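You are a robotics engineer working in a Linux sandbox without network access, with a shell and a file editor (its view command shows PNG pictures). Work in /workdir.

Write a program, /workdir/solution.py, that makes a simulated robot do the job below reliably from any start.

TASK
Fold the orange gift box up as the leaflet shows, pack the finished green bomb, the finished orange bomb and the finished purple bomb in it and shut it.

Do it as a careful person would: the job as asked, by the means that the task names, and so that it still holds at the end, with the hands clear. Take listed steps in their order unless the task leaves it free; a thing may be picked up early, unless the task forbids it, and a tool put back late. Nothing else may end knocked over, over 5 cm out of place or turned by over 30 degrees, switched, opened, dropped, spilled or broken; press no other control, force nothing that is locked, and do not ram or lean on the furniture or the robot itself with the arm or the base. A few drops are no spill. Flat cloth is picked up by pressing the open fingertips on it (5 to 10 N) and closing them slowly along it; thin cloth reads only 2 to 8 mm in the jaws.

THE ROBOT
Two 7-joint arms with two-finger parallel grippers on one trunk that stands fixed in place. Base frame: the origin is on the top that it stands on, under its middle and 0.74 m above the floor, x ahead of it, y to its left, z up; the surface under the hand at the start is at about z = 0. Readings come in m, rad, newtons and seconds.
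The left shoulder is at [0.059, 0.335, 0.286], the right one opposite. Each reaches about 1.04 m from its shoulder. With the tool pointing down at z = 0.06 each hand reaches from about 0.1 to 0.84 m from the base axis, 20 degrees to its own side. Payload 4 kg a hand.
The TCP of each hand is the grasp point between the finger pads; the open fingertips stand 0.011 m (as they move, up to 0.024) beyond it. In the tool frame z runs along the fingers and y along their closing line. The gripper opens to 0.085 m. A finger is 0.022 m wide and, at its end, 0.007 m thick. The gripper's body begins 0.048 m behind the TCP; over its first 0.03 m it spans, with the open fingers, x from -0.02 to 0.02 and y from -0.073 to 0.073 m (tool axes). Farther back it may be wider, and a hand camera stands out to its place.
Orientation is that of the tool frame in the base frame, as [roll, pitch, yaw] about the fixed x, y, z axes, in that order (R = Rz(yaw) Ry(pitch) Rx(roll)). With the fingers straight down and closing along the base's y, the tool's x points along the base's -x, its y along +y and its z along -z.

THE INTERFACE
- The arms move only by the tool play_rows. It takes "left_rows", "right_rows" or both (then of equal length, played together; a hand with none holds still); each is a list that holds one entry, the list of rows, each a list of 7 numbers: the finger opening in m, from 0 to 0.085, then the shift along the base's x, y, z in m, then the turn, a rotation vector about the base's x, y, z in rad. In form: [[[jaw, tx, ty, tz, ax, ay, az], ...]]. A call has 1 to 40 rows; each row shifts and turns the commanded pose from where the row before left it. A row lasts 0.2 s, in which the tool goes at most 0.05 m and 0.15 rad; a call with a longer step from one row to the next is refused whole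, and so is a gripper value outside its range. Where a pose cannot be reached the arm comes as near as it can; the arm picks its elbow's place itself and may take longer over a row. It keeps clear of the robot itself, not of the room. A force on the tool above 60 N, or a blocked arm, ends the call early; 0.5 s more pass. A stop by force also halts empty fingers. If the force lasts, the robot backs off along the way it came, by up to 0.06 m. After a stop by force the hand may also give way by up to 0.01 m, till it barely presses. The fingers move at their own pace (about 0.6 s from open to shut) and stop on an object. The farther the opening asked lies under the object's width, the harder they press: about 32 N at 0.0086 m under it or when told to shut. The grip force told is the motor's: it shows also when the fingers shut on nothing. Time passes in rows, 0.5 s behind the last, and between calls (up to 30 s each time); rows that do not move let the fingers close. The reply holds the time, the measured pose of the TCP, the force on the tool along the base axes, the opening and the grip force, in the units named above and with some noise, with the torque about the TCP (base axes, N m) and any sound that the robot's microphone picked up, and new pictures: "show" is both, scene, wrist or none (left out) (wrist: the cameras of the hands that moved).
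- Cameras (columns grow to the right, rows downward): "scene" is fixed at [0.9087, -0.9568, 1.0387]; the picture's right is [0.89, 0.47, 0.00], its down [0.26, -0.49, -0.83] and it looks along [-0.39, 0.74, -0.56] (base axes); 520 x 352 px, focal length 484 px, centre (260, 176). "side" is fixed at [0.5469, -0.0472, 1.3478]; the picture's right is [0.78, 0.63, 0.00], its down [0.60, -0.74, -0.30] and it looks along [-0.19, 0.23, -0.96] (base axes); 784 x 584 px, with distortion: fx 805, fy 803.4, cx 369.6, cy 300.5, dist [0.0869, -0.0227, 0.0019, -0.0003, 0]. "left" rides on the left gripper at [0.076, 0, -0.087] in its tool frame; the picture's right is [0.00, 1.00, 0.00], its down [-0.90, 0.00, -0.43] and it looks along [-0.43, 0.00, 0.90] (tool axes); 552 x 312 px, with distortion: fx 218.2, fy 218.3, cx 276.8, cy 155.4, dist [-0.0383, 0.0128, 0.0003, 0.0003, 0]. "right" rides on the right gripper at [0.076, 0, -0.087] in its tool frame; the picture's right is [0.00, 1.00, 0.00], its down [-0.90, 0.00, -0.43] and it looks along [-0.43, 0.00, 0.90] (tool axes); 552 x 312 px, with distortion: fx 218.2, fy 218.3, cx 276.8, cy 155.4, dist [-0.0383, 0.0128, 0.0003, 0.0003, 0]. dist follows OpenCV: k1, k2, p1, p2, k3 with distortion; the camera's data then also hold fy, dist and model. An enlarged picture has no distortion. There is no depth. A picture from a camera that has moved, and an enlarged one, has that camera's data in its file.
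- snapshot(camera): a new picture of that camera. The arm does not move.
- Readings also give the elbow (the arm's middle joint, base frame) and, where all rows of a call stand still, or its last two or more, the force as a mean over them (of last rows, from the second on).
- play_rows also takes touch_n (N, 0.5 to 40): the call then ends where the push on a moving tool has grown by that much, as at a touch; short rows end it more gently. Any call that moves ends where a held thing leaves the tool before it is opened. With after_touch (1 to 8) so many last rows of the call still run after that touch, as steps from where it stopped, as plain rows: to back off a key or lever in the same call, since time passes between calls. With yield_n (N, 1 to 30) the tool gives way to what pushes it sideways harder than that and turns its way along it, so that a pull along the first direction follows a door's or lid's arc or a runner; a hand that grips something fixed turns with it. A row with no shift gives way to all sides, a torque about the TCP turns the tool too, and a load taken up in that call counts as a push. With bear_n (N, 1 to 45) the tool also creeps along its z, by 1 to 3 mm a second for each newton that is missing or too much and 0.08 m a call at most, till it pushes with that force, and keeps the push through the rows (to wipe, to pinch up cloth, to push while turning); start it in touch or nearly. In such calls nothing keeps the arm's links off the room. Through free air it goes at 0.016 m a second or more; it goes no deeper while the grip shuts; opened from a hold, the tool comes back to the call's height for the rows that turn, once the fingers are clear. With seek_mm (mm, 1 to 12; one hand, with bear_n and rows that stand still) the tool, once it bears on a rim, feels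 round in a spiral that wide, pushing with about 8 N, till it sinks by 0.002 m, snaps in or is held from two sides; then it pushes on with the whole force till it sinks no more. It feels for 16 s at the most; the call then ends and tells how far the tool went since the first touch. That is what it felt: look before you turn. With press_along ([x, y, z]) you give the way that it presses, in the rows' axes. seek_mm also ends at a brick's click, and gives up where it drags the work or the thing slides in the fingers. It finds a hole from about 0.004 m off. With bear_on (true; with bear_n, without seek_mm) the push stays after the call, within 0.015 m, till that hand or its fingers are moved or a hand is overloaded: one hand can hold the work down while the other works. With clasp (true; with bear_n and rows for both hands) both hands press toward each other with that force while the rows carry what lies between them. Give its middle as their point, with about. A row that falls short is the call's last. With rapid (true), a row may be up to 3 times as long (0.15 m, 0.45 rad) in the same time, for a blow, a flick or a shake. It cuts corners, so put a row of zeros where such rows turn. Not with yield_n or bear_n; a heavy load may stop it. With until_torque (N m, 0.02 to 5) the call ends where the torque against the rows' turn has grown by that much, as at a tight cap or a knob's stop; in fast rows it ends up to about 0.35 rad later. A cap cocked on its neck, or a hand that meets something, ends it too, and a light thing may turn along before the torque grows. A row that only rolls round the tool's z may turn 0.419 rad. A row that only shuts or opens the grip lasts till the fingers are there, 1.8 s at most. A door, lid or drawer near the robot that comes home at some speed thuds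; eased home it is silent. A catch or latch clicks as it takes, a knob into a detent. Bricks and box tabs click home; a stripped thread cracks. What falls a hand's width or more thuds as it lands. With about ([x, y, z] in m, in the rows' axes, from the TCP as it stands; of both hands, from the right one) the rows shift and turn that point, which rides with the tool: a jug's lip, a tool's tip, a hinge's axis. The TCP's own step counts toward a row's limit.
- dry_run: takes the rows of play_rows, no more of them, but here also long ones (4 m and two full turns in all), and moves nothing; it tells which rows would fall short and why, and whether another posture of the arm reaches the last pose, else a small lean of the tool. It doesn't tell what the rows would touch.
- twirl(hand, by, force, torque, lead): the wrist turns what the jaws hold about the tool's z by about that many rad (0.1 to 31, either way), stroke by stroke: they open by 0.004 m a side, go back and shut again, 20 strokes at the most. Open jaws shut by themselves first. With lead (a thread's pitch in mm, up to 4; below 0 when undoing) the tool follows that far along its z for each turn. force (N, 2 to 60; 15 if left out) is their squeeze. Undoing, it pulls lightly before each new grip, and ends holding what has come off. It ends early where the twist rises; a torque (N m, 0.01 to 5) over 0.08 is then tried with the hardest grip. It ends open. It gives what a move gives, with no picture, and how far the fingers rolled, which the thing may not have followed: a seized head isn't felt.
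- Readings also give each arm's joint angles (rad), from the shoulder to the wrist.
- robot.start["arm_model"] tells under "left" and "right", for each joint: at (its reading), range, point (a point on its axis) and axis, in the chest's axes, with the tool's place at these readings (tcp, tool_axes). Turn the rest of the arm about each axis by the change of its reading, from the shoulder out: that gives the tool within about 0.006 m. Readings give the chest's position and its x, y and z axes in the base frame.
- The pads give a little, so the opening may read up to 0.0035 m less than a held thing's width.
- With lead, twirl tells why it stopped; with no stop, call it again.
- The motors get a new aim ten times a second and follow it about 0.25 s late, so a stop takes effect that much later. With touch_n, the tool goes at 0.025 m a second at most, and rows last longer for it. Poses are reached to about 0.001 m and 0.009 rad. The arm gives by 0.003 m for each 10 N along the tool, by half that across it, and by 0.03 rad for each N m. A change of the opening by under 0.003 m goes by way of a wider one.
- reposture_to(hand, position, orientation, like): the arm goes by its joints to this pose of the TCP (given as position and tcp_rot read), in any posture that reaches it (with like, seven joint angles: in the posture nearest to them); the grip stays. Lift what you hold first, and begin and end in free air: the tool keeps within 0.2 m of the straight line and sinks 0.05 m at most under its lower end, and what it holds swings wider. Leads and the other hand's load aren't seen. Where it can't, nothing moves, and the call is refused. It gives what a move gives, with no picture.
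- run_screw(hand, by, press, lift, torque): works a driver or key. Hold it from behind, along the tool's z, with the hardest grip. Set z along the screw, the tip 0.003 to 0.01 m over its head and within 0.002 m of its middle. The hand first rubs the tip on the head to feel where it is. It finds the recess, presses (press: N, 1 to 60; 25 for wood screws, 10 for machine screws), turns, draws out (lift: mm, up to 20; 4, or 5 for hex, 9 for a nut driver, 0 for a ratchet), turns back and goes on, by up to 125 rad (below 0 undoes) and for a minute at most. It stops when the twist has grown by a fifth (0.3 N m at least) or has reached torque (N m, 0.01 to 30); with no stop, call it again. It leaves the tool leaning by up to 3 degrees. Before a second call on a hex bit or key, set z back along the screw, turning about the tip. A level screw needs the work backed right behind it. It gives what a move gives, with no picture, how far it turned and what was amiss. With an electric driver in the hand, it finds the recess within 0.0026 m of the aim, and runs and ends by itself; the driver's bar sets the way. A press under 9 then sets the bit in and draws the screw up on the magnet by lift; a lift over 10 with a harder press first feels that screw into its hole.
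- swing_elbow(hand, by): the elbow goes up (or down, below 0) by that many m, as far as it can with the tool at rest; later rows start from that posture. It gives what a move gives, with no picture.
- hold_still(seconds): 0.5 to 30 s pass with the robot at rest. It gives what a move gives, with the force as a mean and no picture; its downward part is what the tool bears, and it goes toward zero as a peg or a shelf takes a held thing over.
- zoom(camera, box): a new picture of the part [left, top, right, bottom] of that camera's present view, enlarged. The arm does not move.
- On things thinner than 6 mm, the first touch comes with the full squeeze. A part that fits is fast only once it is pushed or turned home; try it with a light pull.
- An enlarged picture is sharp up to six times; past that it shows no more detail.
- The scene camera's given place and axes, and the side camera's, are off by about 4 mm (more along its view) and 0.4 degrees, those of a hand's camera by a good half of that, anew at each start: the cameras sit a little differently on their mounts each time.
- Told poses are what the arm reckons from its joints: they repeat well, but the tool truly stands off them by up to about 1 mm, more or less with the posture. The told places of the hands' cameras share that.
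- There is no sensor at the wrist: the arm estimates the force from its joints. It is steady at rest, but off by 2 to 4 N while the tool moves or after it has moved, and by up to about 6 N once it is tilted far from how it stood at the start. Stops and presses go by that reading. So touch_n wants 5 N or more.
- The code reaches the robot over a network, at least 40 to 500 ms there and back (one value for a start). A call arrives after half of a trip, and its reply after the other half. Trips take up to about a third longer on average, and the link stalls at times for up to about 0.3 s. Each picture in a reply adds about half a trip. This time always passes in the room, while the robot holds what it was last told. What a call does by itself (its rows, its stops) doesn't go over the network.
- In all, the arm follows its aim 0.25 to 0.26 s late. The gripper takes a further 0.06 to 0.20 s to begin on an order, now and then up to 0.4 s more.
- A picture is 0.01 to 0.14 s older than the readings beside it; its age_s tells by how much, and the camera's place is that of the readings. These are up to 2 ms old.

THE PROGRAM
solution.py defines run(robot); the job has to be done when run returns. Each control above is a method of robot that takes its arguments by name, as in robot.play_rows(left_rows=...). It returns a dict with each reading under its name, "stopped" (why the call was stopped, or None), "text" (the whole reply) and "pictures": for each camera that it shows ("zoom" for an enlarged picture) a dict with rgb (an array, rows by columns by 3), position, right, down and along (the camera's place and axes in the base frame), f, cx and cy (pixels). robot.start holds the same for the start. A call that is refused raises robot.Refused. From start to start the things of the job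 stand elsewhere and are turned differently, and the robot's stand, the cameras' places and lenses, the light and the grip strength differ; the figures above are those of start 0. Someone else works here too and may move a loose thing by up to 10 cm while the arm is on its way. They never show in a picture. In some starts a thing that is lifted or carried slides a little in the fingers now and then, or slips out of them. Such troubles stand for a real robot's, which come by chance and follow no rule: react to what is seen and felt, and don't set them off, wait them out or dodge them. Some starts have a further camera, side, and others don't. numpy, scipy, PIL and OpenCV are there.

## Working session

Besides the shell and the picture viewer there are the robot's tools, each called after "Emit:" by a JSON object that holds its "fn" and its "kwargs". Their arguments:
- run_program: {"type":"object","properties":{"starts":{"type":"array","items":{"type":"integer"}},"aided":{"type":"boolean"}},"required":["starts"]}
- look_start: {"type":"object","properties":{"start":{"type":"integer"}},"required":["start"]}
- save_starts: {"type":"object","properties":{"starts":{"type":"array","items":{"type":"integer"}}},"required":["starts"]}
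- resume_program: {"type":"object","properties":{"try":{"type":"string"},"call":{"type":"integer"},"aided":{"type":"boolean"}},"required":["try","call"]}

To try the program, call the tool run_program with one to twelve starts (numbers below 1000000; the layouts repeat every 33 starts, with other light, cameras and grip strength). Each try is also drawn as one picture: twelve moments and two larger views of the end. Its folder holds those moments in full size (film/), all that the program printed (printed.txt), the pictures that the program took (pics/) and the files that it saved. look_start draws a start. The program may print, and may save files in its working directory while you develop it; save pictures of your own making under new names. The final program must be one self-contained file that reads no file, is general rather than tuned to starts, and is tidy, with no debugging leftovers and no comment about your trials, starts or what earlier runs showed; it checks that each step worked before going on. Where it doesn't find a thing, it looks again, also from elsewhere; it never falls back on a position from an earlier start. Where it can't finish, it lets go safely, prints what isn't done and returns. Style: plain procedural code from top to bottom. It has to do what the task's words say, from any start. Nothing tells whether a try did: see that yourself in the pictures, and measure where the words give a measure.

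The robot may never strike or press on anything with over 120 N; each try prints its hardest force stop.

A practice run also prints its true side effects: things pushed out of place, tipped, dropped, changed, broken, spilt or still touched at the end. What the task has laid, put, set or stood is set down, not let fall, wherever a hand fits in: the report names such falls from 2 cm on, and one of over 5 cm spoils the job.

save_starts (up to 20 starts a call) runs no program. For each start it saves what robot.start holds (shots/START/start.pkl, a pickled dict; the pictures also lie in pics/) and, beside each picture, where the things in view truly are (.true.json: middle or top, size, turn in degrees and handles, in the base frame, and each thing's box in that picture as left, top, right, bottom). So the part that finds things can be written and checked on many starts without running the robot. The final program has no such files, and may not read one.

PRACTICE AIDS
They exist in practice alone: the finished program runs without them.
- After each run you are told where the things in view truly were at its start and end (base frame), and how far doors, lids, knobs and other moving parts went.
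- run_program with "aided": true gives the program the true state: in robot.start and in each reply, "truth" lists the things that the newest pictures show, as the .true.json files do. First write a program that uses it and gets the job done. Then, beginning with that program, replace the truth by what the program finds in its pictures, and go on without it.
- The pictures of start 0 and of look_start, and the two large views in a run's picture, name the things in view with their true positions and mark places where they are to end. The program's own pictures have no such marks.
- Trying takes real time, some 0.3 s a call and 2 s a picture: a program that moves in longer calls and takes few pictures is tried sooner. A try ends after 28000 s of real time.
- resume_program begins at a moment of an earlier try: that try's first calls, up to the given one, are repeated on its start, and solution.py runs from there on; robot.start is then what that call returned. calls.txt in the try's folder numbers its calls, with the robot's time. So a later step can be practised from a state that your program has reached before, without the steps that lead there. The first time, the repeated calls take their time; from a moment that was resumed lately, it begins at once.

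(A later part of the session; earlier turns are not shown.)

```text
truly, at the end (base frame, m): orange gift box middle [0.385, -0.191, 0.001], turned 92.0 degrees; finished green bomb middle [0.357, 0.205, 0.038], turned 63.0 degrees; orange gift box inside top [0.381, -0.191, 0.003], turned 92.0 degrees; finished orange bomb middle [0.285, 0.259, 0.038], turned 41.0 degrees; finished purple bomb middle [0.213, 0.314, 0.038], turned 58.0 degrees; orange gift box tuck flap middle [0.325, -0.193, 0.2], turned to 0.2 degrees (shut 90.0, open 0.0); orange gift box left lid wing middle [0.332, -0.315, 0.119], turned to -1.0 degrees (shut 90.0, open 0.0); orange gift box lid middle [0.329, -0.193, 0.12], turned to 0.2 degrees (shut 90.0, open 0.0); orange gift box left inner wall middle [0.39, -0.357, 0.054], turned to 40.4 degrees (shut 90.0, open 0.0); orange gift box left back ear middle [0.358, -0.294, 0.035], turned to 93.4 degrees (shut 90.0, open 0.0); orange gift box left front ear middle [0.418, -0.293, 0.035], turned to 91.0 degrees (shut 90.0, open 0.0); orange gift box left wall top middle [0.39, -0.366, 0.019], turned to 53.4 degrees (shut 90.0, open 0.0); orange gift box left outer wall middle [0.389, -0.331, 0.009], turned to 12.7 degrees (shut 90.0, open 0.0); orange gift box back wall middle [0.332, -0.192, 0.036], turned to 87.5 degrees (shut 90.0, open 0.0); orange gift box front wall middle [0.438, -0.189, 0.035], turned to 87.1 degrees (shut 90.0, open 0.0); orange gift box right lid wing middle [0.325, -0.07, 0.119], turned to 0.8 degrees (shut 90.0, open 0.0)
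truly, parts that move: orange gift box right outer wall turns from 90 (shut) to 0 (open) degrees: -0 at the start, -0 to 0.5 on the way, 0 at the end; orange gift box right front ear turns from 90 (shut) to 0 (open) degrees: -0 at the start, -27.6 to 154.8 on the way, 89.8 at the end; orange gift box right wall top turns from 90 (shut) to 0 (open) degrees: -0 at the start, -0.1 to -0 on the way, -0 at the end; orange gift box right back ear turns from 90 (shut) to 0 (open) degrees: 0 at the start, -27.7 to 157.4 on the way, 92.1 at the end; orange gift box front wall turns from 90 (shut) to 0 (open) degrees: 0 at the start, 0 to 150 on the way, 87.1 at the end; orange gift box back wall turns from 90 (shut) to 0 (open) degrees: -0 at the start, -0.1 to 150.1 on the way, 87.5 at the end; orange gift box right inner wall turns from 90 (shut) to 0 (open) degrees: -0 at the start, -0.1 to -0 on the way, -0 at the end; orange gift box right lid wing turns from 90 (shut) to 0 (open) degrees: 0 at the start, 0 to 2.9 on the way, 0.8 at the end
Not done: rolling a side wall and all that follows it.

start 71: the program ran to its end; ended at 979 s after 306 calls; force stops 0; side effects: none; picture: runs/060_start71/film.png
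truly, at the start (base frame, m): orange gift box middle [0.339, 0.11, 0.001], turned 88.0 degrees; finished green bomb middle [0.333, 0.518, 0.038], turned 78.0 degrees; orange gift box inside top [0.335, 0.11, 0.003], turned 88.0 degrees; finished orange bomb middle [0.249, 0.551, 0.038], turned 56.0 degrees; finished purple bomb middle [0.166, 0.584, 0.038], turned 73.0 degrees; orange gift box front wall middle [0.424, 0.106, 0.001], turned to 0.0 degrees (shut 90.0, open 0.0); orange gift box left front ear middle [0.418, -0.021, 0.001], turned to -0.0 degrees (shut 90.0, open 0.0); orange gift box left outer wall middle [0.333, -0.032, 0.001], turned to -0.0 degrees (shut 90.0, open 0.0); orange gift box right inner wall middle [0.348, 0.324, 0.001], turned to -0.0 degrees (shut 90.0, open 0.0); orange gift box back wall middle [0.254, 0.113, 0.001], turned to -0.0 degrees (shut 90.0, open 0.0); orange gift box left wall top middle [0.332, -0.069, 0.001], turned to -0.0 degrees (shut 90.0, open 0.0); orange gift box left back ear middle [0.25, -0.014, 0.001], turned to 0.0 degrees (shut 90.0, open 0.0); orange gift box right wall top middle [0.346, 0.288, 0.001], turned to -0.0 degrees (shut 90.0, open 0.0); gift board middle [0.249, 0.551, 0.006], turned 68.0 degrees; orange gift box left inner wall middle [0.33, -0.105, 0.001], turned to -0.0 degrees (shut 90.0, open 0.0); orange gift box right front ear middle [0.428, 0.233, 0.001], turned to -0.0 degrees (shut 90.0, open 0.0)
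truly, at the end (base frame, m): orange gift box middle [0.384, -0.186, 0.001], turned 90.0 degrees; finished green bomb middle [0.333, 0.518, 0.038], turned 78.0 degrees; orange gift box inside top [0.38, -0.186, 0.003], turned 90.0 degrees; finished orange bomb middle [0.249, 0.551, 0.038], turned 56.0 degrees; finished purple bomb middle [0.166, 0.584, 0.038], turned 73.0 degrees; orange gift box tuck flap middle [0.323, -0.186, 0.2], turned to -3.0 degrees (shut 90.0, open 0.0); orange gift box left lid wing middle [0.328, -0.309, 0.119], turned to -0.0 degrees (shut 90.0, open 0.0); orange gift box lid middle [0.327, -0.186, 0.12], turned to 1.3 degrees (shut 90.0, open 0.0); orange gift box left inner wall middle [0.384, -0.359, 0.055], turned to 16.3 degrees (shut 90.0, open 0.0); orange gift box left back ear middle [0.354, -0.289, 0.035], turned to 93.6 degrees (shut 90.0, open 0.0); orange gift box left front ear middle [0.415, -0.289, 0.035], turned to 92.0 degrees (shut 90.0, open 0.0); orange gift box left wall top middle [0.384, -0.36, 0.019], turned to 64.1 degrees (shut 90.0, open 0.0); orange gift box left outer wall middle [0.384, -0.327, 0.009], turned to 12.5 degrees (shut 90.0, open 0.0); orange gift box back wall middle [0.331, -0.186, 0.036], turned to 87.0 degrees (shut 90.0, open 0.0); orange gift box front wall middle [0.437, -0.186, 0.035], turned to 86.9 degrees (shut 90.0, open 0.0); orange gift box right lid wing middle [0.327, -0.063, 0.119], turned to 0.7 degrees (shut 90.0, open 0.0)
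truly, parts that move: orange gift box front wall turns from 90 (shut) to 0 (open) degrees: 0 at the start, 0 to 150.5 on the way, 86.9 at the end; orange gift box left front ear turns from 90 (shut) to 0 (open) degrees: -0 at the start, -28.5 to 160.4 on the way, 92 at the end; orange gift box left outer wall turns from 90 (shut) to 0 (open) degrees: -0 at the start, -0 to 90.5 on the way, 12.5 at the end; orange gift box right inner wall turns from 90 (shut) to 0 (open) degrees: -0 at the start, -0 to 0.2 on the way, 0 at the end; orange gift box back wall turns from 90 (shut) to 0 (open) degrees: -0 at the start, -0 to 152.9 on the way, 87 at the end; orange gift box left wall top turns from 90 (shut) to 0 (open) degrees: -0 at the start, -1.9 to 128.8 on the way, 64.1 at the end; orange gift box left back ear turns from 90 (shut) to 0 (open) degrees: 0 at the start, -40.4 to 158.9 on the way, 93.6 at the end; orange gift box right wall top turns from 90 (shut) to 0 (open) degrees: -0 at the start, -0.2 to -0 on the way, -0.1 at the end
Not done: rolling a side wall and all that follows it.

start 75: the program ran to its end; ended at 1222 s after 391 calls; force stops 0; side effects: none; picture: runs/060_start75/film.png
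truly, at the start (base frame, m): orange gift box middle [0.231, -0.213, 0.001], turned 112.0 degrees; finished green bomb middle [0.399, 0.23, 0.038], turned 117.0 degrees; orange gift box inside top [0.227, -0.214, 0.003], turned 112.0 degrees; finished orange bomb middle [0.313, 0.204, 0.038], turned 95.0 degrees; finished purple bomb middle [0.227, 0.177, 0.038], turned 112.0 degrees; gift board middle [0.313, 0.204, 0.006], turned 107.0 degrees; orange gift box left front ear middle [0.356, -0.299, 0.001], turned to -0.0 degrees (shut 90.0, open 0.0); orange gift box front wall middle [0.31, -0.181, 0.001], turned to 0.0 degrees (shut 90.0, open 0.0); orange gift box left outer wall middle [0.284, -0.344, 0.001], turned to -0.0 degrees (shut 90.0, open 0.0); orange gift box left wall top middle [0.298, -0.378, 0.001], turned to -0.0 degrees (shut 90.0, open 0.0); orange gift box left inner wall middle [0.312, -0.412, 0.001], turned to -0.0 degrees (shut 90.0, open 0.0); orange gift box right front ear middle [0.262, -0.064, 0.001], turned to -0.0 degrees (shut 90.0, open 0.0); orange gift box left back ear middle [0.201, -0.361, 0.001], turned to 0.0 degrees (shut 90.0, open 0.0); orange gift box right inner wall middle [0.151, -0.013, 0.001], turned to -0.0 degrees (shut 90.0, open 0.0); orange gift box right wall top middle [0.164, -0.047, 0.001], turned to -0.0 degrees (shut 90.0, open 0.0)
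truly, at the end (base frame, m): orange gift box middle [0.387, -0.066, 0.001], turned 100.0 degrees; finished green bomb middle [0.381, -0.004, 0.029], turned 115.0 degrees; orange gift box inside top [0.383, -0.067, 0.003], turned 100.0 degrees; finished orange bomb middle [0.395, -0.124, 0.029], turned 82.0 degrees; finished purple bomb middle [0.389, -0.064, 0.029], turned 114.0 degrees; orange gift box left wall top middle [0.404, -0.169, 0.07], turned to 91.5 degrees (shut 90.0, open 0.0); orange gift box right wall top middle [0.37, 0.037, 0.07], turned to 90.8 degrees (shut 90.0, open 0.0); orange gift box left front ear middle [0.433, -0.164, 0.034], turned to 89.5 degrees (shut 90.0, open 0.0); orange gift box left lid wing middle [0.402, -0.162, 0.042], turned to 90.2 degrees (shut 90.0, open 0.0); orange gift box right front ear middle [0.399, 0.042, 0.034], turned to 89.5 degrees (shut 90.0, open 0.0); orange gift box left outer wall middle [0.405, -0.172, 0.036], turned to 89.6 degrees (shut 90.0, open 0.0); orange gift box right lid wing middle [0.37, 0.03, 0.042], turned to 89.2 degrees (shut 90.0, open 0.0); orange gift box right outer wall middle [0.369, 0.04, 0.036], turned to 89.6 degrees (shut 90.0, open 0.0); orange gift box left inner wall middle [0.404, -0.166, 0.036], turned to 87.9 degrees (shut 90.0, open 0.0); orange gift box right inner wall middle [0.37, 0.034, 0.036], turned to 88.5 degrees (shut 90.0, open 0.0); orange gift box left back ear middle [0.377, -0.174, 0.034], turned to 89.5 degrees (shut 90.0, open 0.0)
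truly, parts that move: orange gift box left front ear turns from 90 (shut) to 0 (open) degrees: -0 at the start, -27.6 to 161.7 on the way, 89.5 at the end; orange gift box front wall turns from 90 (shut) to 0 (open) degrees: 0 at the start, 0 to 150.1 on the way, 89.3 at the end; orange gift box left outer wall turns from 90 (shut) to 0 (open) degrees: -0 at the start, -0 to 90.4 on the way, 89.6 at the end; orange gift box left wall top turns from 90 (shut) to 0 (open) degrees: -0 at the start, -1.9 to 99.8 on the way, 91.5 at the end; orange gift box left inner wall turns from 90 (shut) to 0 (open) degrees: -0 at the start, -0 to 92.1 on the way, 87.9 at the end; orange gift box right front ear turns from 90 (shut) to 0 (open) degrees: -0 at the start, -27.6 to 163.2 on the way, 89.5 at the end; orange gift box left back ear turns from 90 (shut) to 0 (open) degrees: 0 at the start, -50.6 to 158.4 on the way, 89.5 at the end; orange gift box right inner wall turns from 90 (shut) to 0 (open) degrees: -0 at the start, -0 to 94.4 on the way, 88.5 at the end
The box is folded, packed and shut.

start 76: the program ran to its end; ended at 860 s after 298 calls; force stops 0; side effects: none; picture: runs/060_start76/film.png
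truly, at the start (base frame, m): orange gift box middle [0.182, -0.135, 0.001], turned 119.0 degrees; finished green bomb middle [0.196, 0.302, 0.038], turned -166.0 degrees; orange gift box inside top [0.178, -0.137, 0.003], turned 119.0 degrees; finished orange bomb middle [0.202, 0.212, 0.038], turned 172.0 degrees; finished purple bomb middle [0.207, 0.122, 0.038], turned -171.0 degrees; orange gift box left front ear middle [0.317, -0.204, 0.001], turned to -0.0 degrees (shut 90.0, open 0.0); orange gift box front wall middle [0.256, -0.093, 0.001], turned to 0.0 degrees (shut 90.0, open 0.0); gift board middle [0.202, 0.212, 0.006], turned -176.0 degrees; orange gift box left outer wall middle [0.251, -0.258, 0.001], turned to -0.0 degrees (shut 90.0, open 0.0); orange gift box left wall top middle [0.269, -0.29, 0.001], turned to -0.0 degrees (shut 90.0, open 0.0); orange gift box left inner wall middle [0.287, -0.322, 0.001], turned to -0.0 degrees (shut 90.0, open 0.0); orange gift box right front ear middle [0.193, 0.017, 0.001], turned to -0.0 degrees (shut 90.0, open 0.0)
truly, at the end (base frame, m): orange gift box middle [0.301, -0.307, 0.001], turned 101.0 degrees; finished green bomb middle [0.196, 0.302, 0.038], turned -166.0 degrees; orange gift box inside top [0.297, -0.307, 0.003], turned 101.0 degrees; finished orange bomb middle [0.202, 0.212, 0.038], turned 172.0 degrees; finished purple bomb middle [0.207, 0.122, 0.038], turned -171.0 degrees; orange gift box tuck flap middle [0.242, -0.319, 0.2], turned to -2.2 degrees (shut 90.0, open 0.0); orange gift box lid middle [0.246, -0.318, 0.12], turned to 0.9 degrees (shut 90.0, open 0.0); orange gift box left lid wing middle [0.27, -0.438, 0.119], turned to -0.0 degrees (shut 90.0, open 0.0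); orange gift box front wall middle [0.354, -0.296, 0.035], turned to 84.4 degrees (shut 90.0, open 0.0); orange gift box right lid wing middle [0.222, -0.198, 0.119], turned to 0.8 degrees (shut 90.0, open 0.0); orange gift box left front ear middle [0.352, -0.401, 0.036], turned to 93.9 degrees (shut 90.0, open 0.0); orange gift box left inner wall middle [0.333, -0.468, 0.053], turned to 44.3 degrees (shut 90.0, open 0.0); orange gift box left back ear middle [0.291, -0.413, 0.035], turned to 94.6 degrees (shut 90.0, open 0.0); orange gift box back wall middle [0.249, -0.317, 0.036], turned to 87.2 degrees (shut 90.0, open 0.0); orange gift box right front ear middle [0.311, -0.198, 0.036], turned to 89.4 degrees (shut 90.0, open 0.0); orange gift box right back ear middle [0.25, -0.211, 0.035], turned to 92.1 degrees (shut 90.0, open 0.0)
truly, parts that move: orange gift box left front ear turns from 90 (shut) to 0 (open) degrees: -0 at the start, -27.6 to 159.8 on the way, 93.9 at the end; orange gift box front wall turns from 90 (shut) to 0 (open) degrees: 0 at the start, -0.1 to 150.2 on the way, 84.4 at the end; orange gift box left outer wall turns from 90 (shut) to 0 (open) degrees: -0 at the start, -0 to 90.4 on the way, 12.5 at the end; orange gift box left wall top turns from 90 (shut) to 0 (open) degrees: -0 at the start, -1.9 to 100.6 on the way, 54.2 at the end; orange gift box left inner wall turns from 90 (shut) to 0 (open) degrees: -0 at the start, -0 to 74.9 on the way, 44.3 at the end; orange gift box right front ear turns from 90 (shut) to 0 (open) degrees: -0 at the start, -27.6 to 154.2 on the way, 89.4 at the end; orange gift box left back ear turns from 90 (shut) to 0 (open) degrees: 0 at the start, -40 to 160.9 on the way, 94.6 at the end;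 orange gift box left lid wing turns from 90 (shut) to 0 (open) degrees: 0 at the start, -0.8 to 0.5 on the way, -0 at the end
Not done: rolling a side wall and all that follows it.

start 77: the program ran to its end; ended at 974 s after 290 calls; force stops 0; side effects: none; picture: runs/060_start77/film.png
truly, at the start (base frame, m): orange gift box middle [0.246, -0.229, 0.001], turned 49.0 degrees; finished green bomb middle [0.345, 0.156, 0.038], turned 78.0 degrees; orange gift box inside top [0.243, -0.226, 0.003], turned 49.0 degrees; finished orange bomb middle [0.262, 0.19, 0.038], turned 56.0 degrees; finished purple bomb middle [0.178, 0.223, 0.038], turned 73.0 degrees; orange gift box right front ear middle [0.393, -0.189, 0.001], turned to -0.0 degrees (shut 90.0, open 0.0); gift board middle [0.262, 0.19, 0.006], turned 68.0 degrees; orange gift box right inner wall middle [0.388, -0.067, 0.001], turned to -0.0 degrees (shut 90.0, open 0.0); orange gift box right outer wall middle [0.339, -0.122, 0.001], turned to -0.0 degrees (shut 90.0, open 0.0); orange gift box front wall middle [0.311, -0.285, 0.001], turned to 0.0 degrees (shut 90.0, open 0.0); orange gift box right wall top middle [0.364, -0.094, 0.001], turned to -0.0 degrees (shut 90.0, open 0.0); orange gift box right back ear middle [0.266, -0.078, 0.001], turned to 0.0 degrees (shut 90.0, open 0.0); orange gift box right lid wing middle [0.199, -0.025, 0.001], turned to 0.0 degrees (shut 90.0, open 0.0); orange gift box left front ear middle [0.226, -0.38, 0.001], turned to -0.0 degrees (shut 90.0, open 0.0); orange gift box back wall middle [0.182, -0.173, 0.001], turned to -0.0 degrees (shut 90.0, open 0.0)
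truly, at the end (base frame, m): orange gift box middle [0.321, -0.255, 0.001], turned 95.0 degrees; finished green bomb middle [0.345, 0.156, 0.038], turned 78.0 degrees; orange gift box inside top [0.317, -0.256, 0.003], turned 95.0 degrees; finished orange bomb middle [0.262, 0.19, 0.038], turned 56.0 degrees; finished purple bomb middle [0.178, 0.223, 0.038], turned 73.0 degrees; orange gift box tuck flap middle [0.213, -0.264, 0.192], turned to -4.1 degrees (shut 90.0, open 0.0); orange gift box left lid wing middle [0.248, -0.384, 0.115], turned to 0.1 degrees (shut 90.0, open 0.0); orange gift box lid middle [0.237, -0.262, 0.115], turned to -0.0 degrees (shut 90.0, open 0.0); orange gift box left front ear middle [0.367, -0.355, 0.039], turned to 92.5 degrees (shut 90.0, open 0.0); orange gift box left inner wall middle [0.334, -0.418, 0.054], turned to 45.1 degrees (shut 90.0, open 0.0); orange gift box left back ear middle [0.291, -0.361, 0.039], turned to 92.7 degrees (shut 90.0, open 0.0); orange gift box front wall middle [0.381, -0.25, 0.034], turned to 74.6 degrees (shut 90.0, open 0.0); orange gift box back wall middle [0.26, -0.26, 0.034], turned to 74.2 degrees (shut 90.0, open 0.0); orange gift box right lid wing middle [0.227, -0.14, 0.115], turned to 0.7 degrees (shut 90.0, open 0.0); orange gift box left wall top middle [0.335, -0.429, 0.021], turned to 52.2 degrees (shut 90.0, open 0.0); orange gift box left outer wall middle [0.332, -0.395, 0.01], turned to 14.1 degrees (shut 90.0, open 0.0)
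truly, parts that move: orange gift box right front ear turns from 90 (shut) to 0 (open) degrees: -0 at the start, -27.6 to 162.7 on the way, 89.8 at the end; orange gift box right inner wall turns from 90 (shut) to 0 (open) degrees: -0 at the start, -0.1 to -0 on the way, -0.1 at the end; orange gift box right outer wall turns from 90 (shut) to 0 (open) degrees: -0 at the start, -0 to 0.5 on the way, 0.1 at the end; orange gift box front wall turns from 90 (shut) to 0 (open) degrees: 0 at the start, 0 to 150.1 on the way, 74.6 at the end; orange gift box right wall top turns from 90 (shut) to 0 (open) degrees: -0 at the start, -0.1 to 0.1 on the way, -0.1 at the end; orange gift box right back ear turns from 90 (shut) to 0 (open) degrees: 0 at the start, -37.5 to 155.4 on the way, 89.8 at the end; orange gift box right lid wing turns from 90 (shut) to 0 (open) degrees: 0 at the start, -0.1 to 3.1 on the way, 0.7 at the end; orange gift box left front ear turns from 90 (shut) to 0 (open) degrees: -0 at the start, -27.6 to 161 on the way, 92.5 at the end
Not done: rolling a side wall and all that follows it.

start 81: the program ran to its end; ended at 1160 s after 406 calls; force stops 1, the hardest at 60 N; side effects: none; picture: runs/060_start81/film.png
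truly, at the start (base frame, m): orange gift box middle [0.275, -0.306, 0.001], turned 68.0 degrees; finished green bomb middle [0.204, 0.135, 0.038], turned 81.0 degrees; orange gift box inside top [0.271, -0.304, 0.003], turned 68.0 degrees; finished orange bomb middle [0.119, 0.164, 0.038], turned 59.0 degrees; finished purple bomb middle [0.034, 0.193, 0.038], turned 76.0 degrees; orange gift box right inner wall middle [0.356, -0.107, 0.001], turned to -0.0 degrees (shut 90.0, open 0.0); orange gift box left front ear middle [0.304, -0.455, 0.001], turned to -0.0 degrees (shut 90.0, open 0.0); orange gift box right wall top middle [0.343, -0.14, 0.001], turned to -0.0 degrees (shut 90.0, open 0.0); orange gift box front wall middle [0.354, -0.338, 0.001], turned to 0.0 degrees (shut 90.0, open 0.0); orange gift box right outer wall middle [0.329, -0.175, 0.001], turned to -0.0 degrees (shut 90.0, open 0.0); orange gift box right back ear middle [0.245, -0.156, 0.001], turned to 0.0 degrees (shut 90.0, open 0.0); orange gift box left outer wall middle [0.221, -0.437, 0.001], turned to -0.0 degrees (shut 90.0, open 0.0); orange gift box right front ear middle [0.401, -0.22, 0.001], turned to -0.0 degrees (shut 90.0, open 0.0); orange gift box left wall top middle [0.207, -0.471, 0.001], turned to -0.0 degrees (shut 90.0, open 0.0); orange gift box left inner wall middle [0.193, -0.504, 0.001], turned to -0.0 degrees (shut 90.0, open 0.0); orange gift box right lid wing middle [0.165, -0.128, 0.001], turned to 0.0 degrees (shut 90.0, open 0.0)
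truly, at the end (base frame, m): orange gift box middle [0.328, -0.079, 0.001], turned -93.0 degrees; finished green bomb middle [0.32, -0.146, 0.029], turned -103.0 degrees; orange gift box inside top [0.332, -0.079, 0.003], turned -93.0 degrees; finished orange bomb middle [0.336, -0.02, 0.029], turned -144.0 degrees; finished purple bomb middle [0.328, -0.082, 0.029], turned 38.0 degrees; orange gift box left wall top middle [0.333, 0.025, 0.07], turned to 91.1 degrees (shut 90.0, open 0.0); orange gift box right wall top middle [0.322, -0.183, 0.07], turned to 83.8 degrees (shut 90.0, open 0.0); orange gift box left front ear middle [0.304, 0.027, 0.034], turned to 89.5 degrees (shut 90.0, open 0.0); orange gift box right front ear middle [0.293, -0.181, 0.034], turned to 89.5 degrees (shut 90.0, open 0.0); orange gift box left lid wing middle [0.334, 0.017, 0.042], turned to 92.1 degrees (shut 90.0, open 0.0); orange gift box left outer wall middle [0.334, 0.028, 0.036], turned to 89.6 degrees (shut 90.0, open 0.0); orange gift box right lid wing middle [0.324, -0.176, 0.042], turned to 89.2 degrees (shut 90.0, open 0.0); orange gift box right outer wall middle [0.322, -0.186, 0.036], turned to 89.6 degrees (shut 90.0, open 0.0); orange gift box left inner wall middle [0.333, 0.022, 0.036], turned to 88.3 degrees (shut 90.0, open 0.0); orange gift box right inner wall middle [0.322, -0.18, 0.037], turned to 95.5 degrees (shut 90.0, open 0.0); orange gift box left back ear middle [0.361, 0.024, 0.033], turned to 89.5 degrees (shut 90.0, open 0.0)
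truly, parts that move: orange gift box right inner wall turns from 90 (shut) to 0 (open) degrees: -0 at the start, -0 to 108.6 on the way, 95.5 at the end; orange gift box left front ear turns from 90 (shut) to 0 (open) degrees: -0 at the start, -27.6 to 159 on the way, 89.5 at the end; orange gift box right wall top turns from 90 (shut) to 0 (open) degrees: -0 at the start, -0 to 99.9 on the way, 83.8 at the end; orange gift box front wall turns from 90 (shut) to 0 (open) degrees: 0 at the start, -0.1 to 150.1 on the way, 89.2 at the end; orange gift box right outer wall turns from 90 (shut) to 0 (open) degrees: -0 at the start, -0 to 90.4 on the way, 89.6 at the end; orange gift box right back ear turns from 90 (shut) to 0 (open) degrees: 0 at the start, -34.1 to 155.8 on the way, 89.4 at the end; orange gift box left outer wall turns from 90 (shut) to 0 (open) degrees: -0 at the start, -0.1 to 90.4 on the way, 89.6 at the end; orange gift box right front ear turns from 90 (shut) to 0 (open) degrees: -0 at the start, -27.6 to 160.5 on the way, 89.5 at the end
Trouble in packing the orange bomb: stopped in row 6 (right hand): the force on the tool passed its limit at 60 N (the readings are from after the stop); the commanded pose is now the measured one
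The box is folded, packed and shut.

start 86: the program ran to its end; ended at 924 s after 293 calls; force stops 0; side effects: none; picture: runs/060_start86/film.png
truly, at the start (base frame, m): orange gift box middle [0.262, -0.105, 0.001], turned 122.0 degrees; finished green bomb middle [0.251, 0.388, 0.038], turned -177.0 degrees; orange gift box inside top [0.259, -0.108, 0.003], turned 122.0 degrees; finished orange bomb middle [0.239, 0.299, 0.038], turned 161.0 degrees; finished purple bomb middle [0.228, 0.21, 0.038], turned 178.0 degrees; orange gift box front wall middle [0.334, -0.06, 0.001], turned to 0.0 degrees (shut 90.0, open 0.0); orange gift box right front ear middle [0.266, 0.047, 0.001], turned to -0.0 degrees (shut 90.0, open 0.0); orange gift box left front ear middle [0.401, -0.168, 0.001], turned to -0.0 degrees (shut 90.0, open 0.0); orange gift box right outer wall middle [0.187, 0.015, 0.001], turned to -0.0 degrees (shut 90.0, open 0.0); orange gift box right wall top middle [0.167, 0.046, 0.001], turned to -0.0 degrees (shut 90.0, open 0.0); orange gift box left outer wall middle [0.337, -0.225, 0.001], turned to -0.0 degrees (shut 90.0, open 0.0); orange gift box right inner wall middle [0.148, 0.077, 0.001], turned to -0.0 degrees (shut 90.0, open 0.0); orange gift box back wall middle [0.19, -0.151, 0.001], turned to -0.0 degrees (shut 90.0, open 0.0); orange gift box right back ear middle [0.124, -0.043, 0.001], turned to 0.0 degrees (shut 90.0, open 0.0); orange gift box left wall top middle [0.357, -0.257, 0.001], turned to -0.0 degrees (shut 90.0, open 0.0); orange gift box left back ear middle [0.258, -0.257, 0.001], turned to 0.0 degrees (shut 90.0, open 0.0)
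truly, at the end (base frame, m): orange gift box middle [0.345, -0.226, 0.001], turned 91.0 degrees; finished green bomb middle [0.251, 0.388, 0.038], turned -177.0 degrees; orange gift box inside top [0.341, -0.226, 0.003], turned 91.0 degrees; finished orange bomb middle [0.239, 0.299, 0.038], turned 161.0 degrees; finished purple bomb middle [0.228, 0.21, 0.038], turned 178.0 degrees; orange gift box tuck flap middle [0.285, -0.227, 0.2], turned to -3.3 degrees (shut 90.0, open 0.0); orange gift box left lid wing middle [0.292, -0.35, 0.119], turned to -0.2 degrees (shut 90.0, open 0.0); orange gift box lid middle [0.29, -0.227, 0.12], turned to 0.1 degrees (shut 90.0, open 0.0); orange gift box left inner wall middle [0.347, -0.388, 0.05], turned to 48.6 degrees (shut 90.0, open 0.0); orange gift box left front ear middle [0.376, -0.329, 0.035], turned to 91.1 degrees (shut 90.0, open 0.0); orange gift box left back ear middle [0.317, -0.33, 0.035], turned to 91.9 degrees (shut 90.0, open 0.0); orange gift box front wall middle [0.397, -0.225, 0.035], turned to 87.9 degrees (shut 90.0, open 0.0); orange gift box left wall top middle [0.348, -0.401, 0.018], turned to 56.0 degrees (shut 90.0, open 0.0); orange gift box back wall middle [0.292, -0.227, 0.036], turned to 88.1 degrees (shut 90.0, open 0.0); orange gift box right lid wing middle [0.288, -0.104, 0.119], turned to 0.7 degrees (shut 90.0, open 0.0); orange gift box left outer wall middle [0.347, -0.367, 0.008], turned to 11.3 degrees (shut 90.0, open 0.0)
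truly, parts that move: orange gift box front wall turns from 90 (shut) to 0 (open) degrees: 0 at the start, 0 to 149.8 on the way, 87.9 at the end; orange gift box right front ear turns from 90 (shut) to 0 (open) degrees: -0 at the start, -27.6 to 157 on the way, 91.8 at the end; orange gift box left front ear turns from 90 (shut) to 0 (open) degrees: -0 at the start, -27.6 to 160.5 on the way, 91.1 at the end; orange gift box right outer wall turns from 90 (shut) to 0 (open) degrees: -0 at the start, -0 to 0.6 on the way, 0.1 at the end; orange gift box right wall top turns from 90 (shut) to 0 (open) degrees: -0 at the start, -0.3 to -0 on the way, -0.2 at the end; orange gift box left outer wall turns from 90 (shut) to 0 (open) degrees: -0 at the start, -0 to 90.4 on the way, 11.3 at the end; orange gift box right inner wall turns from 90 (shut) to 0 (open) degrees: -0 at the start, -0 to 0.3 on the way, 0.1 at the end; orange gift box back wall turns from 90 (shut) to 0 (open) degrees: -0 at the start, -0 to 153.3 on the way, 88.1 at the end
Not done: rolling a side wall and all that follows it.

start 89: the program ran to its end; ended at 853 s after 289 calls; force stops 0; side effects: none; picture: runs/060_start89/film.png
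truly, at the start (base frame, m): orange gift box middle [0.29, 0.143, 0.001], turned 70.0 degrees; finished green bomb middle [0.096, 0.574, 0.038], turned -93.0 degrees; orange gift box inside top [0.286, 0.145, 0.003], turned 70.0 degrees; finished orange bomb middle [0.184, 0.553, 0.038], turned -115.0 degrees; finished purple bomb middle [0.271, 0.532, 0.038], turned -98.0 degrees; orange gift box front wall middle [0.37, 0.114, 0.001], turned to 0.0 degrees (shut 90.0, open 0.0); orange gift box left front ear middle [0.326, -0.004, 0.001], turned to -0.0 degrees (shut 90.0, open 0.0); gift board middle [0.184, 0.553, 0.006], turned -103.0 degrees; orange gift box left outer wall middle [0.242, 0.01, 0.001], turned to -0.0 degrees (shut 90.0, open 0.0); orange gift box right front ear middle [0.412, 0.234, 0.001], turned to -0.0 degrees (shut 90.0, open 0.0); orange gift box left wall top middle [0.23, -0.025, 0.001], turned to -0.0 degrees (shut 90.0, open 0.0); orange gift box back wall middle [0.209, 0.172, 0.001], turned to -0.0 degrees (shut 90.0, open 0.0); orange gift box left inner wall middle [0.218, -0.059, 0.001], turned to -0.0 degrees (shut 90.0, open 0.0); orange gift box left back ear middle [0.168, 0.052, 0.001], turned to 0.0 degrees (shut 90.0, open 0.0); orange gift box right outer wall middle [0.338, 0.276, 0.001], turned to -0.0 degrees (shut 90.0, open 0.0); orange gift box right wall top middle [0.35, 0.311, 0.001], turned to -0.0 degrees (shut 90.0, open 0.0)
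truly, at the end (base frame, m): orange gift box middle [0.412, 0.162, 0.001], turned 88.0 degrees; finished green bomb middle [0.096, 0.574, 0.038], turned -93.0 degrees; orange gift box inside top [0.408, 0.162, 0.003], turned 88.0 degrees; finished orange bomb middle [0.184, 0.553, 0.038], turned -115.0 degrees; finished purple bomb middle [0.271, 0.532, 0.038], turned -98.0 degrees; orange gift box tuck flap middle [0.351, 0.164, 0.2], turned to -2.9 degrees (shut 90.0, open 0.0); orange gift box right lid wing middle [0.36, 0.287, 0.119], turned to -0.9 degrees (shut 90.0, open 0.0); orange gift box lid middle [0.355, 0.164, 0.12], turned to 0.2 degrees (shut 90.0, open 0.0); orange gift box right inner wall middle [0.418, 0.339, 0.054], turned to 14.3 degrees (shut 90.0, open 0.0); orange gift box right back ear middle [0.385, 0.266, 0.035], turned to 92.7 degrees (shut 90.0, open 0.0); orange gift box right front ear middle [0.447, 0.265, 0.036], turned to 90.9 degrees (shut 90.0, open 0.0); orange gift box right wall top middle [0.418, 0.337, 0.018], turned to 62.6 degrees (shut 90.0, open 0.0); orange gift box right outer wall middle [0.417, 0.303, 0.008], turned to 11.4 degrees (shut 90.0, open 0.0); orange gift box back wall middle [0.359, 0.164, 0.036], turned to 87.5 degrees (shut 90.0, open 0.0); orange gift box front wall middle [0.465, 0.16, 0.035], turned to 85.6 degrees (shut 90.0, open 0.0); orange gift box left lid wing middle [0.351, 0.042, 0.119], turned to 0.7 degrees (shut 90.0, open 0.0)
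truly, parts that move: orange gift box front wall turns from 90 (shut) to 0 (open) degrees: 0 at the start, 0 to 150.1 on the way, 85.6 at the end; orange gift box left front ear turns from 90 (shut) to 0 (open) degrees: -0 at the start, -27.6 to 156.3 on the way, 91 at the end; orange gift box left outer wall turns from 90 (shut) to 0 (open) degrees: -0 at the start, -0 to 0.6 on the way, 0.1 at the end; orange gift box right front ear turns from 90 (shut) to 0 (open) degrees: -0 at the start, -27.6 to 159.2 on the way, 90.9 at the end; orange gift box left wall top turns from 90 (shut) to 0 (open) degrees: -0 at the start, -0.1 to -0 on the way, -0.1 at the end; orange gift box back wall turns from 90 (shut) to 0 (open) degrees: -0 at the start, -0 to 152.9 on the way, 87.5 at the end; orange gift box left inner wall turns from 90 (shut) to 0 (open) degrees: -0 at the start, -0 to -0 on the way, -0 at the end; orange gift box left back ear turns from 90 (shut) to 0 (open) degrees: 0 at the start, -40.3 to 161.5 on the way, 93.7 at the end
Not done: rolling a side wall and all that follows it.

start 93: the program ran to its end; ended at 1037 s after 355 calls; force stops 0; side effects: giftbox on the floor; picture: runs/060_start93/film.png
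truly, at the start (base frame, m): orange gift box middle [0.312, -0.199, 0.001], turned 120.0 degrees; finished green bomb middle [0.05, 0.186, 0.038], turned -84.0 degrees; orange gift box inside top [0.308, -0.201, 0.003], turned 120.0 degrees; finished orange bomb middle [0.14, 0.179, 0.038], turned -106.0 degrees; finished purple bomb middle [0.23, 0.173, 0.038], turned -89.0 degrees; orange gift box left front ear middle [0.448, -0.267, 0.001], turned to -0.0 degrees (shut 90.0, open 0.0); orange gift box left outer wall middle [0.383, -0.322, 0.001], turned to -0.0 degrees (shut 90.0, open 0.0); orange gift box left wall top middle [0.401, -0.354, 0.001], turned to -0.0 degrees (shut 90.0, open 0.0); orange gift box front wall middle [0.385, -0.157, 0.001], turned to 0.0 degrees (shut 90.0, open 0.0); orange gift box left inner wall middle [0.419, -0.385, 0.001], turned to -0.0 degrees (shut 90.0, open 0.0); orange gift box left back ear middle [0.303, -0.351, 0.001], turned to 0.0 degrees (shut 90.0, open 0.0); orange gift box back wall middle [0.237, -0.242, 0.001], turned to -0.0 degrees (shut 90.0, open 0.0); orange gift box right front ear middle [0.321, -0.048, 0.001], turned to -0.0 degrees (shut 90.0, open 0.0); orange gift box left lid wing middle [0.226, -0.39, 0.001], turned to 0.0 degrees (shut 90.0, open 0.0); orange gift box right outer wall middle [0.241, -0.077, 0.001], turned to -0.0 degrees (shut 90.0, open 0.0); orange gift box lid middle [0.165, -0.284, 0.001], turned to -0.0 degrees (shut 90.0, open 0.0)
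truly, at the end (base frame, m): orange gift box middle [2.423, -0.248, -0.69], turned 52.0 degrees; finished green bomb middle [0.049, 0.187, 0.038], turned -85.0 degrees; finished orange bomb middle [0.14, 0.179, 0.038], turned -106.0 degrees; finished purple bomb middle [0.23, 0.173, 0.038], turned -89.0 degrees; gift board middle [0.14, 0.179, 0.006], turned -94.0 degrees
truly, parts that move: orange gift box left front ear turns from 90 (shut) to 0 (open) degrees: -0 at the start, -27.6 to 161.6 on the way, 89.5 at the end; orange gift box left outer wall turns from 90 (shut) to 0 (open) degrees: -0 at the start, -0 to 90.4 on the way, 89.6 at the end; orange gift box left wall top turns from 90 (shut) to 0 (open) degrees: -0 at the start, -1.9 to 100.3 on the way, 91.6 at the end; orange gift box front wall turns from 90 (shut) to 0 (open) degrees: 0 at the start, 0 to 150.2 on the way, 89.9 at the end; orange gift box left inner wall turns from 90 (shut) to 0 (open) degrees: -0 at the start, -0.1 to 108 on the way, 87.8 at the end; orange gift box left back ear turns from 90 (shut) to 0 (open) degrees: 0 at the start, -49.4 to 161.7 on the way, 89.4 at the end; orange gift box back wall turns from 90 (shut) to 0 (open) degrees: -0 at the start, -0 to 155.2 on the way, 87.3 at the end; orange gift box right front ear turns from 90 (shut) to 0 (open) degrees: -0 at the start, -27.6 to 159 on the way, 89.5 at the end
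Trouble in packing the green bomb: the box is not as expected
Not done: finding the box again and all that follows it.

start 97: the program ran to its end; ended at 709 s after 222 calls; force stops 1, the hardest at 60 N; side effects: giftbox on the floor; picture: runs/060_start97/film.png
truly, at the start (base frame, m): orange gift box middle [0.252, -0.091, 0.001], turned 78.0 degrees; finished green bomb middle [-0.002, 0.159, 0.038], turned -68.0 degrees; orange gift box inside top [0.248, -0.09, 0.003], turned 78.0 degrees; finished orange bomb middle [0.086, 0.178, 0.038], turned -90.0 degrees; finished purple bomb middle [0.174, 0.196, 0.038], turned -73.0 degrees; orange gift box front wall middle [0.336, -0.108, 0.001], turned to 0.0 degrees (shut 90.0, open 0.0); orange gift box right front ear middle [0.36, 0.016, 0.001], turned to -0.0 degrees (shut 90.0, open 0.0); orange gift box left front ear middle [0.308, -0.232, 0.001], turned to -0.0 degrees (shut 90.0, open 0.0); orange gift box right outer wall middle [0.281, 0.048, 0.001], turned to -0.0 degrees (shut 90.0, open 0.0); orange gift box right wall top middle [0.289, 0.084, 0.001], turned to -0.0 degrees (shut 90.0, open 0.0); orange gift box left outer wall middle [0.223, -0.229, 0.001], turned to -0.0 degrees (shut 90.0, open 0.0); orange gift box right inner wall middle [0.296, 0.12, 0.001], turned to -0.0 degrees (shut 90.0, open 0.0); orange gift box left wall top middle [0.216, -0.265, 0.001], turned to -0.0 degrees (shut 90.0, open 0.0); orange gift box back wall middle [0.168, -0.073, 0.001], turned to -0.0 degrees (shut 90.0, open 0.0); orange gift box right back ear middle [0.196, 0.051, 0.001], turned to 0.0 degrees (shut 90.0, open 0.0); orange gift box left inner wall middle [0.208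, -0.301, 0.001], turned to -0.0 degrees (shut 90.0, open 0.0)
truly, at the end (base frame, m): orange gift box middle [0.627, -0.422, -0.688], turned 154.0 degrees; finished green bomb middle [-0.002, 0.159, 0.038], turned -68.0 degrees; orange gift box inside top [0.627, -0.424, -0.691], turned 154.0 degrees; finished orange bomb middle [0.086, 0.178, 0.038], turned -90.0 degrees; finished purple bomb middle [0.174, 0.196, 0.038], turned -73.0 degrees
truly, parts that move: orange gift box front wall turns from 90 (shut) to 0 (open) degrees: 0 at the start, 0 to 149.8 on the way, 83.5 at the end; orange gift box right front ear turns from 90 (shut) to 0 (open) degrees: -0 at the start, -27.6 to 159.5 on the way, 93.1 at the end; orange gift box left front ear turns from 90 (shut) to 0 (open) degrees: -0 at the start, -27.6 to 161.2 on the way, 89 at the end; orange gift box right outer wall turns from 90 (shut) to 0 (open) degrees: -0 at the start, -0 to 0.6 on the way, 0.3 at the end; orange gift box right wall top turns from 90 (shut) to 0 (open) degrees: -0 at the start, -0 to -0 on the way, -0 at the end; orange gift box left outer wall turns from 90 (shut) to 0 (open) degrees: -0 at the start, -0 to 89.4 on the way, 87.4 at the end; orange gift box right inner wall turns from 90 (shut) to 0 (open) degrees: -0 at the start, -0 to -0 on the way, -0 at the end; orange gift box left wall top turns from 90 (shut) to 0 (open) degrees: -0 at the start, -1.9 to 99.1 on the way, 74.3 at the end
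Trouble in rolling a side wall: stopped in row 2 (left hand): the force on the tool passed its limit at 60 N (the readings are from after the stop); the commanded pose is now the measured one
Not done: finding the box again and all that follows it.
```

```bash
cd /workdir; cat lg.py; ls runs/060_start69; grep -n "" runs/060_start69/log.txt | sed 's/LBE=[-0-9]* //;s/LFE=[-0-9]* //;s/RBE=[-0-9]* //;s/RFE=[-0-9]* //' | cut -c1-170 | sed -n '1,200p' | awk 'NR<8 || NR>58'
```

```text
"""lg.py RUN START [from-pattern] [keys]: condensed log; only angles that changed by >=2 since last shown"""
import sys,re
run,st=sys.argv[1:3]; frm=sys.argv[3] if len(sys.argv)>3 else ''; skip=sys.argv[4] if len(sys.argv)>4 else '^hold|^room \\d+, 0 at|^touched|^at |^closed|^ear|^edge'
on=not frm; last={}; lb=''
for l in open(f'runs/{run}_start{st}/log.txt'):
    l=re.sub(r'\s+',' ',l).replace('. ',' ').replace('.]',']').replace('[ ','[').strip()
    if frm and re.search(frm,l): on=True
    if not on or re.search(skip,l): continue
    a={k:int(v) for k,v in re.findall(r' ([A-Z]{1,3})=(-?\d+)',l)}; l=re.sub(r' [A-Z]{1,3}=-?\d+','',l)
    m=re.search(r' \[[-\d t]+\]$',l)
    if m:
        ch={k:a.get(k,0) for k in {*a,*last} if abs(a.get(k,0)-last.get(k,0))>=(2 if k in('BW','FW','L','TF') else 4)}; last.update(ch)
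        if m.group(0)==lb: l=l[:m.start()]
        lb=m.group(0); l+=''.join(f' {k}={v}' for k,v in sorted(ch.items()))
    print(l[:230])
t=open(f'runs/{run}_start{st}/printed.txt').read()
if 'Traceback' in t: print(t[t.index('Traceback'):][-700:])
calls.txt
film
film.png
log.txt
pics
printed.txt
shots.pkl
solution.py
1:  #8 survey 0.96 t=29 err[ 0.2  0.1 -0.5] [([ 2. ,  1.5, -4.3, -2.3,  1.8, -1.1]), ([-0.1, -0.7, -5.5,  1.1,  1. , -1.1])]
2:  green [357.  206.   37.5] 0.64
3:  purple [210.  316.   37.5] 0.58
4:  orange [286.  260.   37.5] 0.70
5:room -47, 27 at [ 405. -186.   91.]  [397 -177 58] 
6:pushed to [ 418.4 -173.8   65.8] l [-187 66 130] F[-2 -1 0] g0 [417 -176 65] 
7:  #10 look 0.94 t=49 err[ 0.5 -0.   0.3] 
59:  #46 look 0.97 t=447 err[ 0.2 -0.   0.1] 
60:hold l [36 1 4] F[10 6 41] g18 [371 -169 92] BW=80 FW=84 RFE=90
61:  #47 look 0.89 t=455 err[ 0.6 -0.6 -0.2] 
62:touched r [-266 -20 0] F[-1 -0 1] g0 [371 -170 92] BW=80 FW=84 RFE=90
63:lifted r [-268 -21 3] F[-0 1 1] g0 [372 -171 92] BW=80 FW=84 LIW=4 LOW=11 LWT=7 RFE=90
64:  #49 look 0.97 t=497 err[ 0.4 -0.1 -0. ] O-=17/11 T-=-4/7 I-=3/4
65:== creasing a side flap  [372 -170 92] BW=80 FW=84 LIW=4 LOW=11 LWT=7 RFE=90
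66:room 37, 0 at [ 372.4 -170.1   92. ]  [372 -170 92] BW=80 FW=84 LIW=4 LOW=11 LWT=7 RFE=90
67:  #51 look 0.97 t=499 err[ 0.6  0.1 -0.1] 
68:hold l [36 2 5] F[10 8 44] g18 [372 -170 92] BW=80 FW=84 LIW=4 LOW=11 LWT=7 RFE=90
69:  #52 look 0.90 t=507 err[ 1.1  0.3 -0.3] 
70:  #54 look 0.97 t=534 err[ 0.   0.6 -0.2] FR=91/90 BA=87/88
71:room 35, 0 at [ 373.  -171.4   91.8]  [373 -172 92] BW=88 FW=90 LIW=3 LOW=11 LWT=7 RFE=90
72:  #56 look 0.97 t=536 err[ 0.1  0.7 -0.2] 
73:hold l [36 2 4] F[10 9 42] g18 [373 -172 92] BW=88 FW=90 LIW=3 LOW=11 LWT=7 RFE=90
74:  #57 look 0.96 t=544 err[-0.3  0.3 -0. ] 
75:edge r [-126 -9 115] F[-1 1 0] g0 [373 -173 92] BW=88 FW=90 LIW=8 LOW=79 LWT=13 RFE=90
76:rolled r [-106 -9 34] F[ 1 -1 -4] g16 [375 -176 92] BW=88 FW=90 LIW=84 LOW=89 LWT=84 RFE=90
77:pressed r [-103 -8 72] F[ 0 5 14] g0 [375 -177 92] BW=88 FW=90 LIW=61 LOW=51 LWT=57 RFE=90
78:pressed r [-101 -10 66] F[-1 1 4] g0 [376 -178 92] BW=87 FW=89 LIW=54 LOW=31 LWT=70 RFE=90
79:pressed r [-101 -10 65] F[-1 -1 1] g0 [376 -178 92] BW=87 FW=88 LIW=43 LOW=17 LWT=57 RFE=90
80:  #59 look 0.97 t=618 err[ 0.2  0.4 -0.6] O-=14/15 T-=52/56 I-=48/43
81:== rolling a side wall  [376 -178 92] BW=87 FW=88 LIW=43 LOW=15 LWT=56 RFE=90
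82:room 28, 0 at [ 376.2 -177.6   91.4]  [376 -178 92] BW=87 FW=88 LIW=43 LOW=15 LWT=56 RFE=90
83:  #61 look 0.96 t=620 err[ 0.2  0.4 -0.5] 
84:hold l [36 0 5] F[10 10 42] g19 [376 -178 92] BW=87 FW=88 LIW=43 LOW=15 LWT=56 RFE=90
85:  #62 look 0.96 t=630 err[ 0.4 -0.2 -0.6] 
86:  #64 look 0.99 t=645 err[ 0.   0.2 -0.2] FR=89/88 BA=88/88
87:room 27, 0 at [ 378.  -178.8   91.8]  [378 -179 92] BW=88 FW=88 LIW=43 LOW=15 LWT=56 RFE=90
88:  #66 look 0.97 t=647 err[-0.1  0.1 -0.2] 
89:hold l [37 1 5] F[ 9 10 43] g19 [378 -180 92] BW=88 FW=88 LIW=43 LOW=15 LWT=56 RFE=90
90:  #67 look 0.96 t=656 err[ 0.1  0.6 -0.2] 
91:edge r [-124 -11 114] F[-1 1 1] g0 [378 -180 92] BW=88 FW=88 LIW=43 LOW=15 LWT=56 RFE=90
92:rolled r [-104 -10 35] F[1 0 2] g8 [379 -181 92] BW=88 FW=88 LIW=71 LOW=16 LWT=86 RFE=90
93:pressed r [-102 -10 66] F[-0 0 1] g0 [379 -181 92] BW=88 FW=88 LIW=43 LOW=21 LWT=57 RFE=90
94:pressed r [-102 -10 66] F[-1 0 1] g0 [380 -182 92] BW=88 FW=88 LIW=41 LOW=14 LWT=54 RFE=90
95:pressed r [-102 -11 67] F[-3 -0 1] g0 [380 -183 92] BW=88 FW=88 LIW=39 LOW=14 LWT=52 RFE=90
96:  #69 look 0.98 t=718 err[ 0.2  0.4 -0.5] O-=19/14 T-=-44/52 I-=130/39
97:== rolling a side wall  [380 -182 92] BW=88 FW=88 LIW=39 LOW=14 LWT=52 RFE=90
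98:room 23, 0 at [ 380.2 -181.6   91.5]  [380 -182 92] BW=88 FW=88 LIW=39 LOW=14 LWT=52 RFE=90
99:  #71 look 0.97 t=721 err[ 0.4  0.5 -0.4] 
100:hold l [35 1 5] F[10 9 42] g18 [380 -182 92] BW=88 FW=88 LIW=39 LOW=14 LWT=52 RFE=90
101:  #72 look 0.97 t=730 err[ 0.4  0.3 -0.4] 
102:  #74 look 0.98 t=746 err[0.3 0.2 0.2] FR=89/88 BA=88/88
103:room 22, 0 at [ 382.3 -182.8   92.2]  [382 -183 92] BW=88 FW=88 LIW=39 LOW=14 LWT=52 RFE=90
104:  #76 look 0.97 t=747 err[0.1 0.4 0.3] 
105:hold l [37 1 5] F[10 8 43] g19 [382 -183 92] BW=88 FW=88 LIW=39 LOW=14 LWT=52 RFE=90
106:  #77 look 0.96 t=756 err[0.1 0.2 0.3] 
107:edge r [-125 -11 116] F[-0 1 1] g0 [383 -184 92] BW=88 FW=88 LIW=39 LOW=14 LWT=52 RFE=90
108:rolled r [-105 -11 36] F[-2 1 0] g8 [383 -185 92] BW=88 FW=88 LIW=71 LOW=2 LWT=81 RFE=90
109:pressed r [-103 -11 67] F[-0 1 0] g0 [383 -185 92] BW=88 FW=87 LIW=43 LOW=13 LWT=57 RFE=90
110:pressed r [-103 -11 68] F[-0 1 0] g0 [384 -186 92] BW=88 FW=87 LIW=42 LOW=12 LWT=55 RFE=90
111:pressed r [-103 -10 68] F[-1 1 0] g0 [384 -186 92] BW=88 FW=87 LIW=40 LOW=12 LWT=53 RFE=90
112:  #79 look 0.97 t=813 err[-0.4  1.1 -0.2] O-=18/13 T-=-39/53 I-=127/40
113:== rolling a side wall  [385 -191 92] BW=88 FW=87 LIW=40 LOW=13 LWT=53 RFE=90
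114:end  [385 -191 92] BW=88 FW=87 LIW=40 LOW=13 LWT=53 RFE=90
115:clock 827.5 {'green': array([397.,  14.,  38.]), 'orange': array([453.,  84.,  38.]), 'purple': array([511., 154.,  38.])}
```

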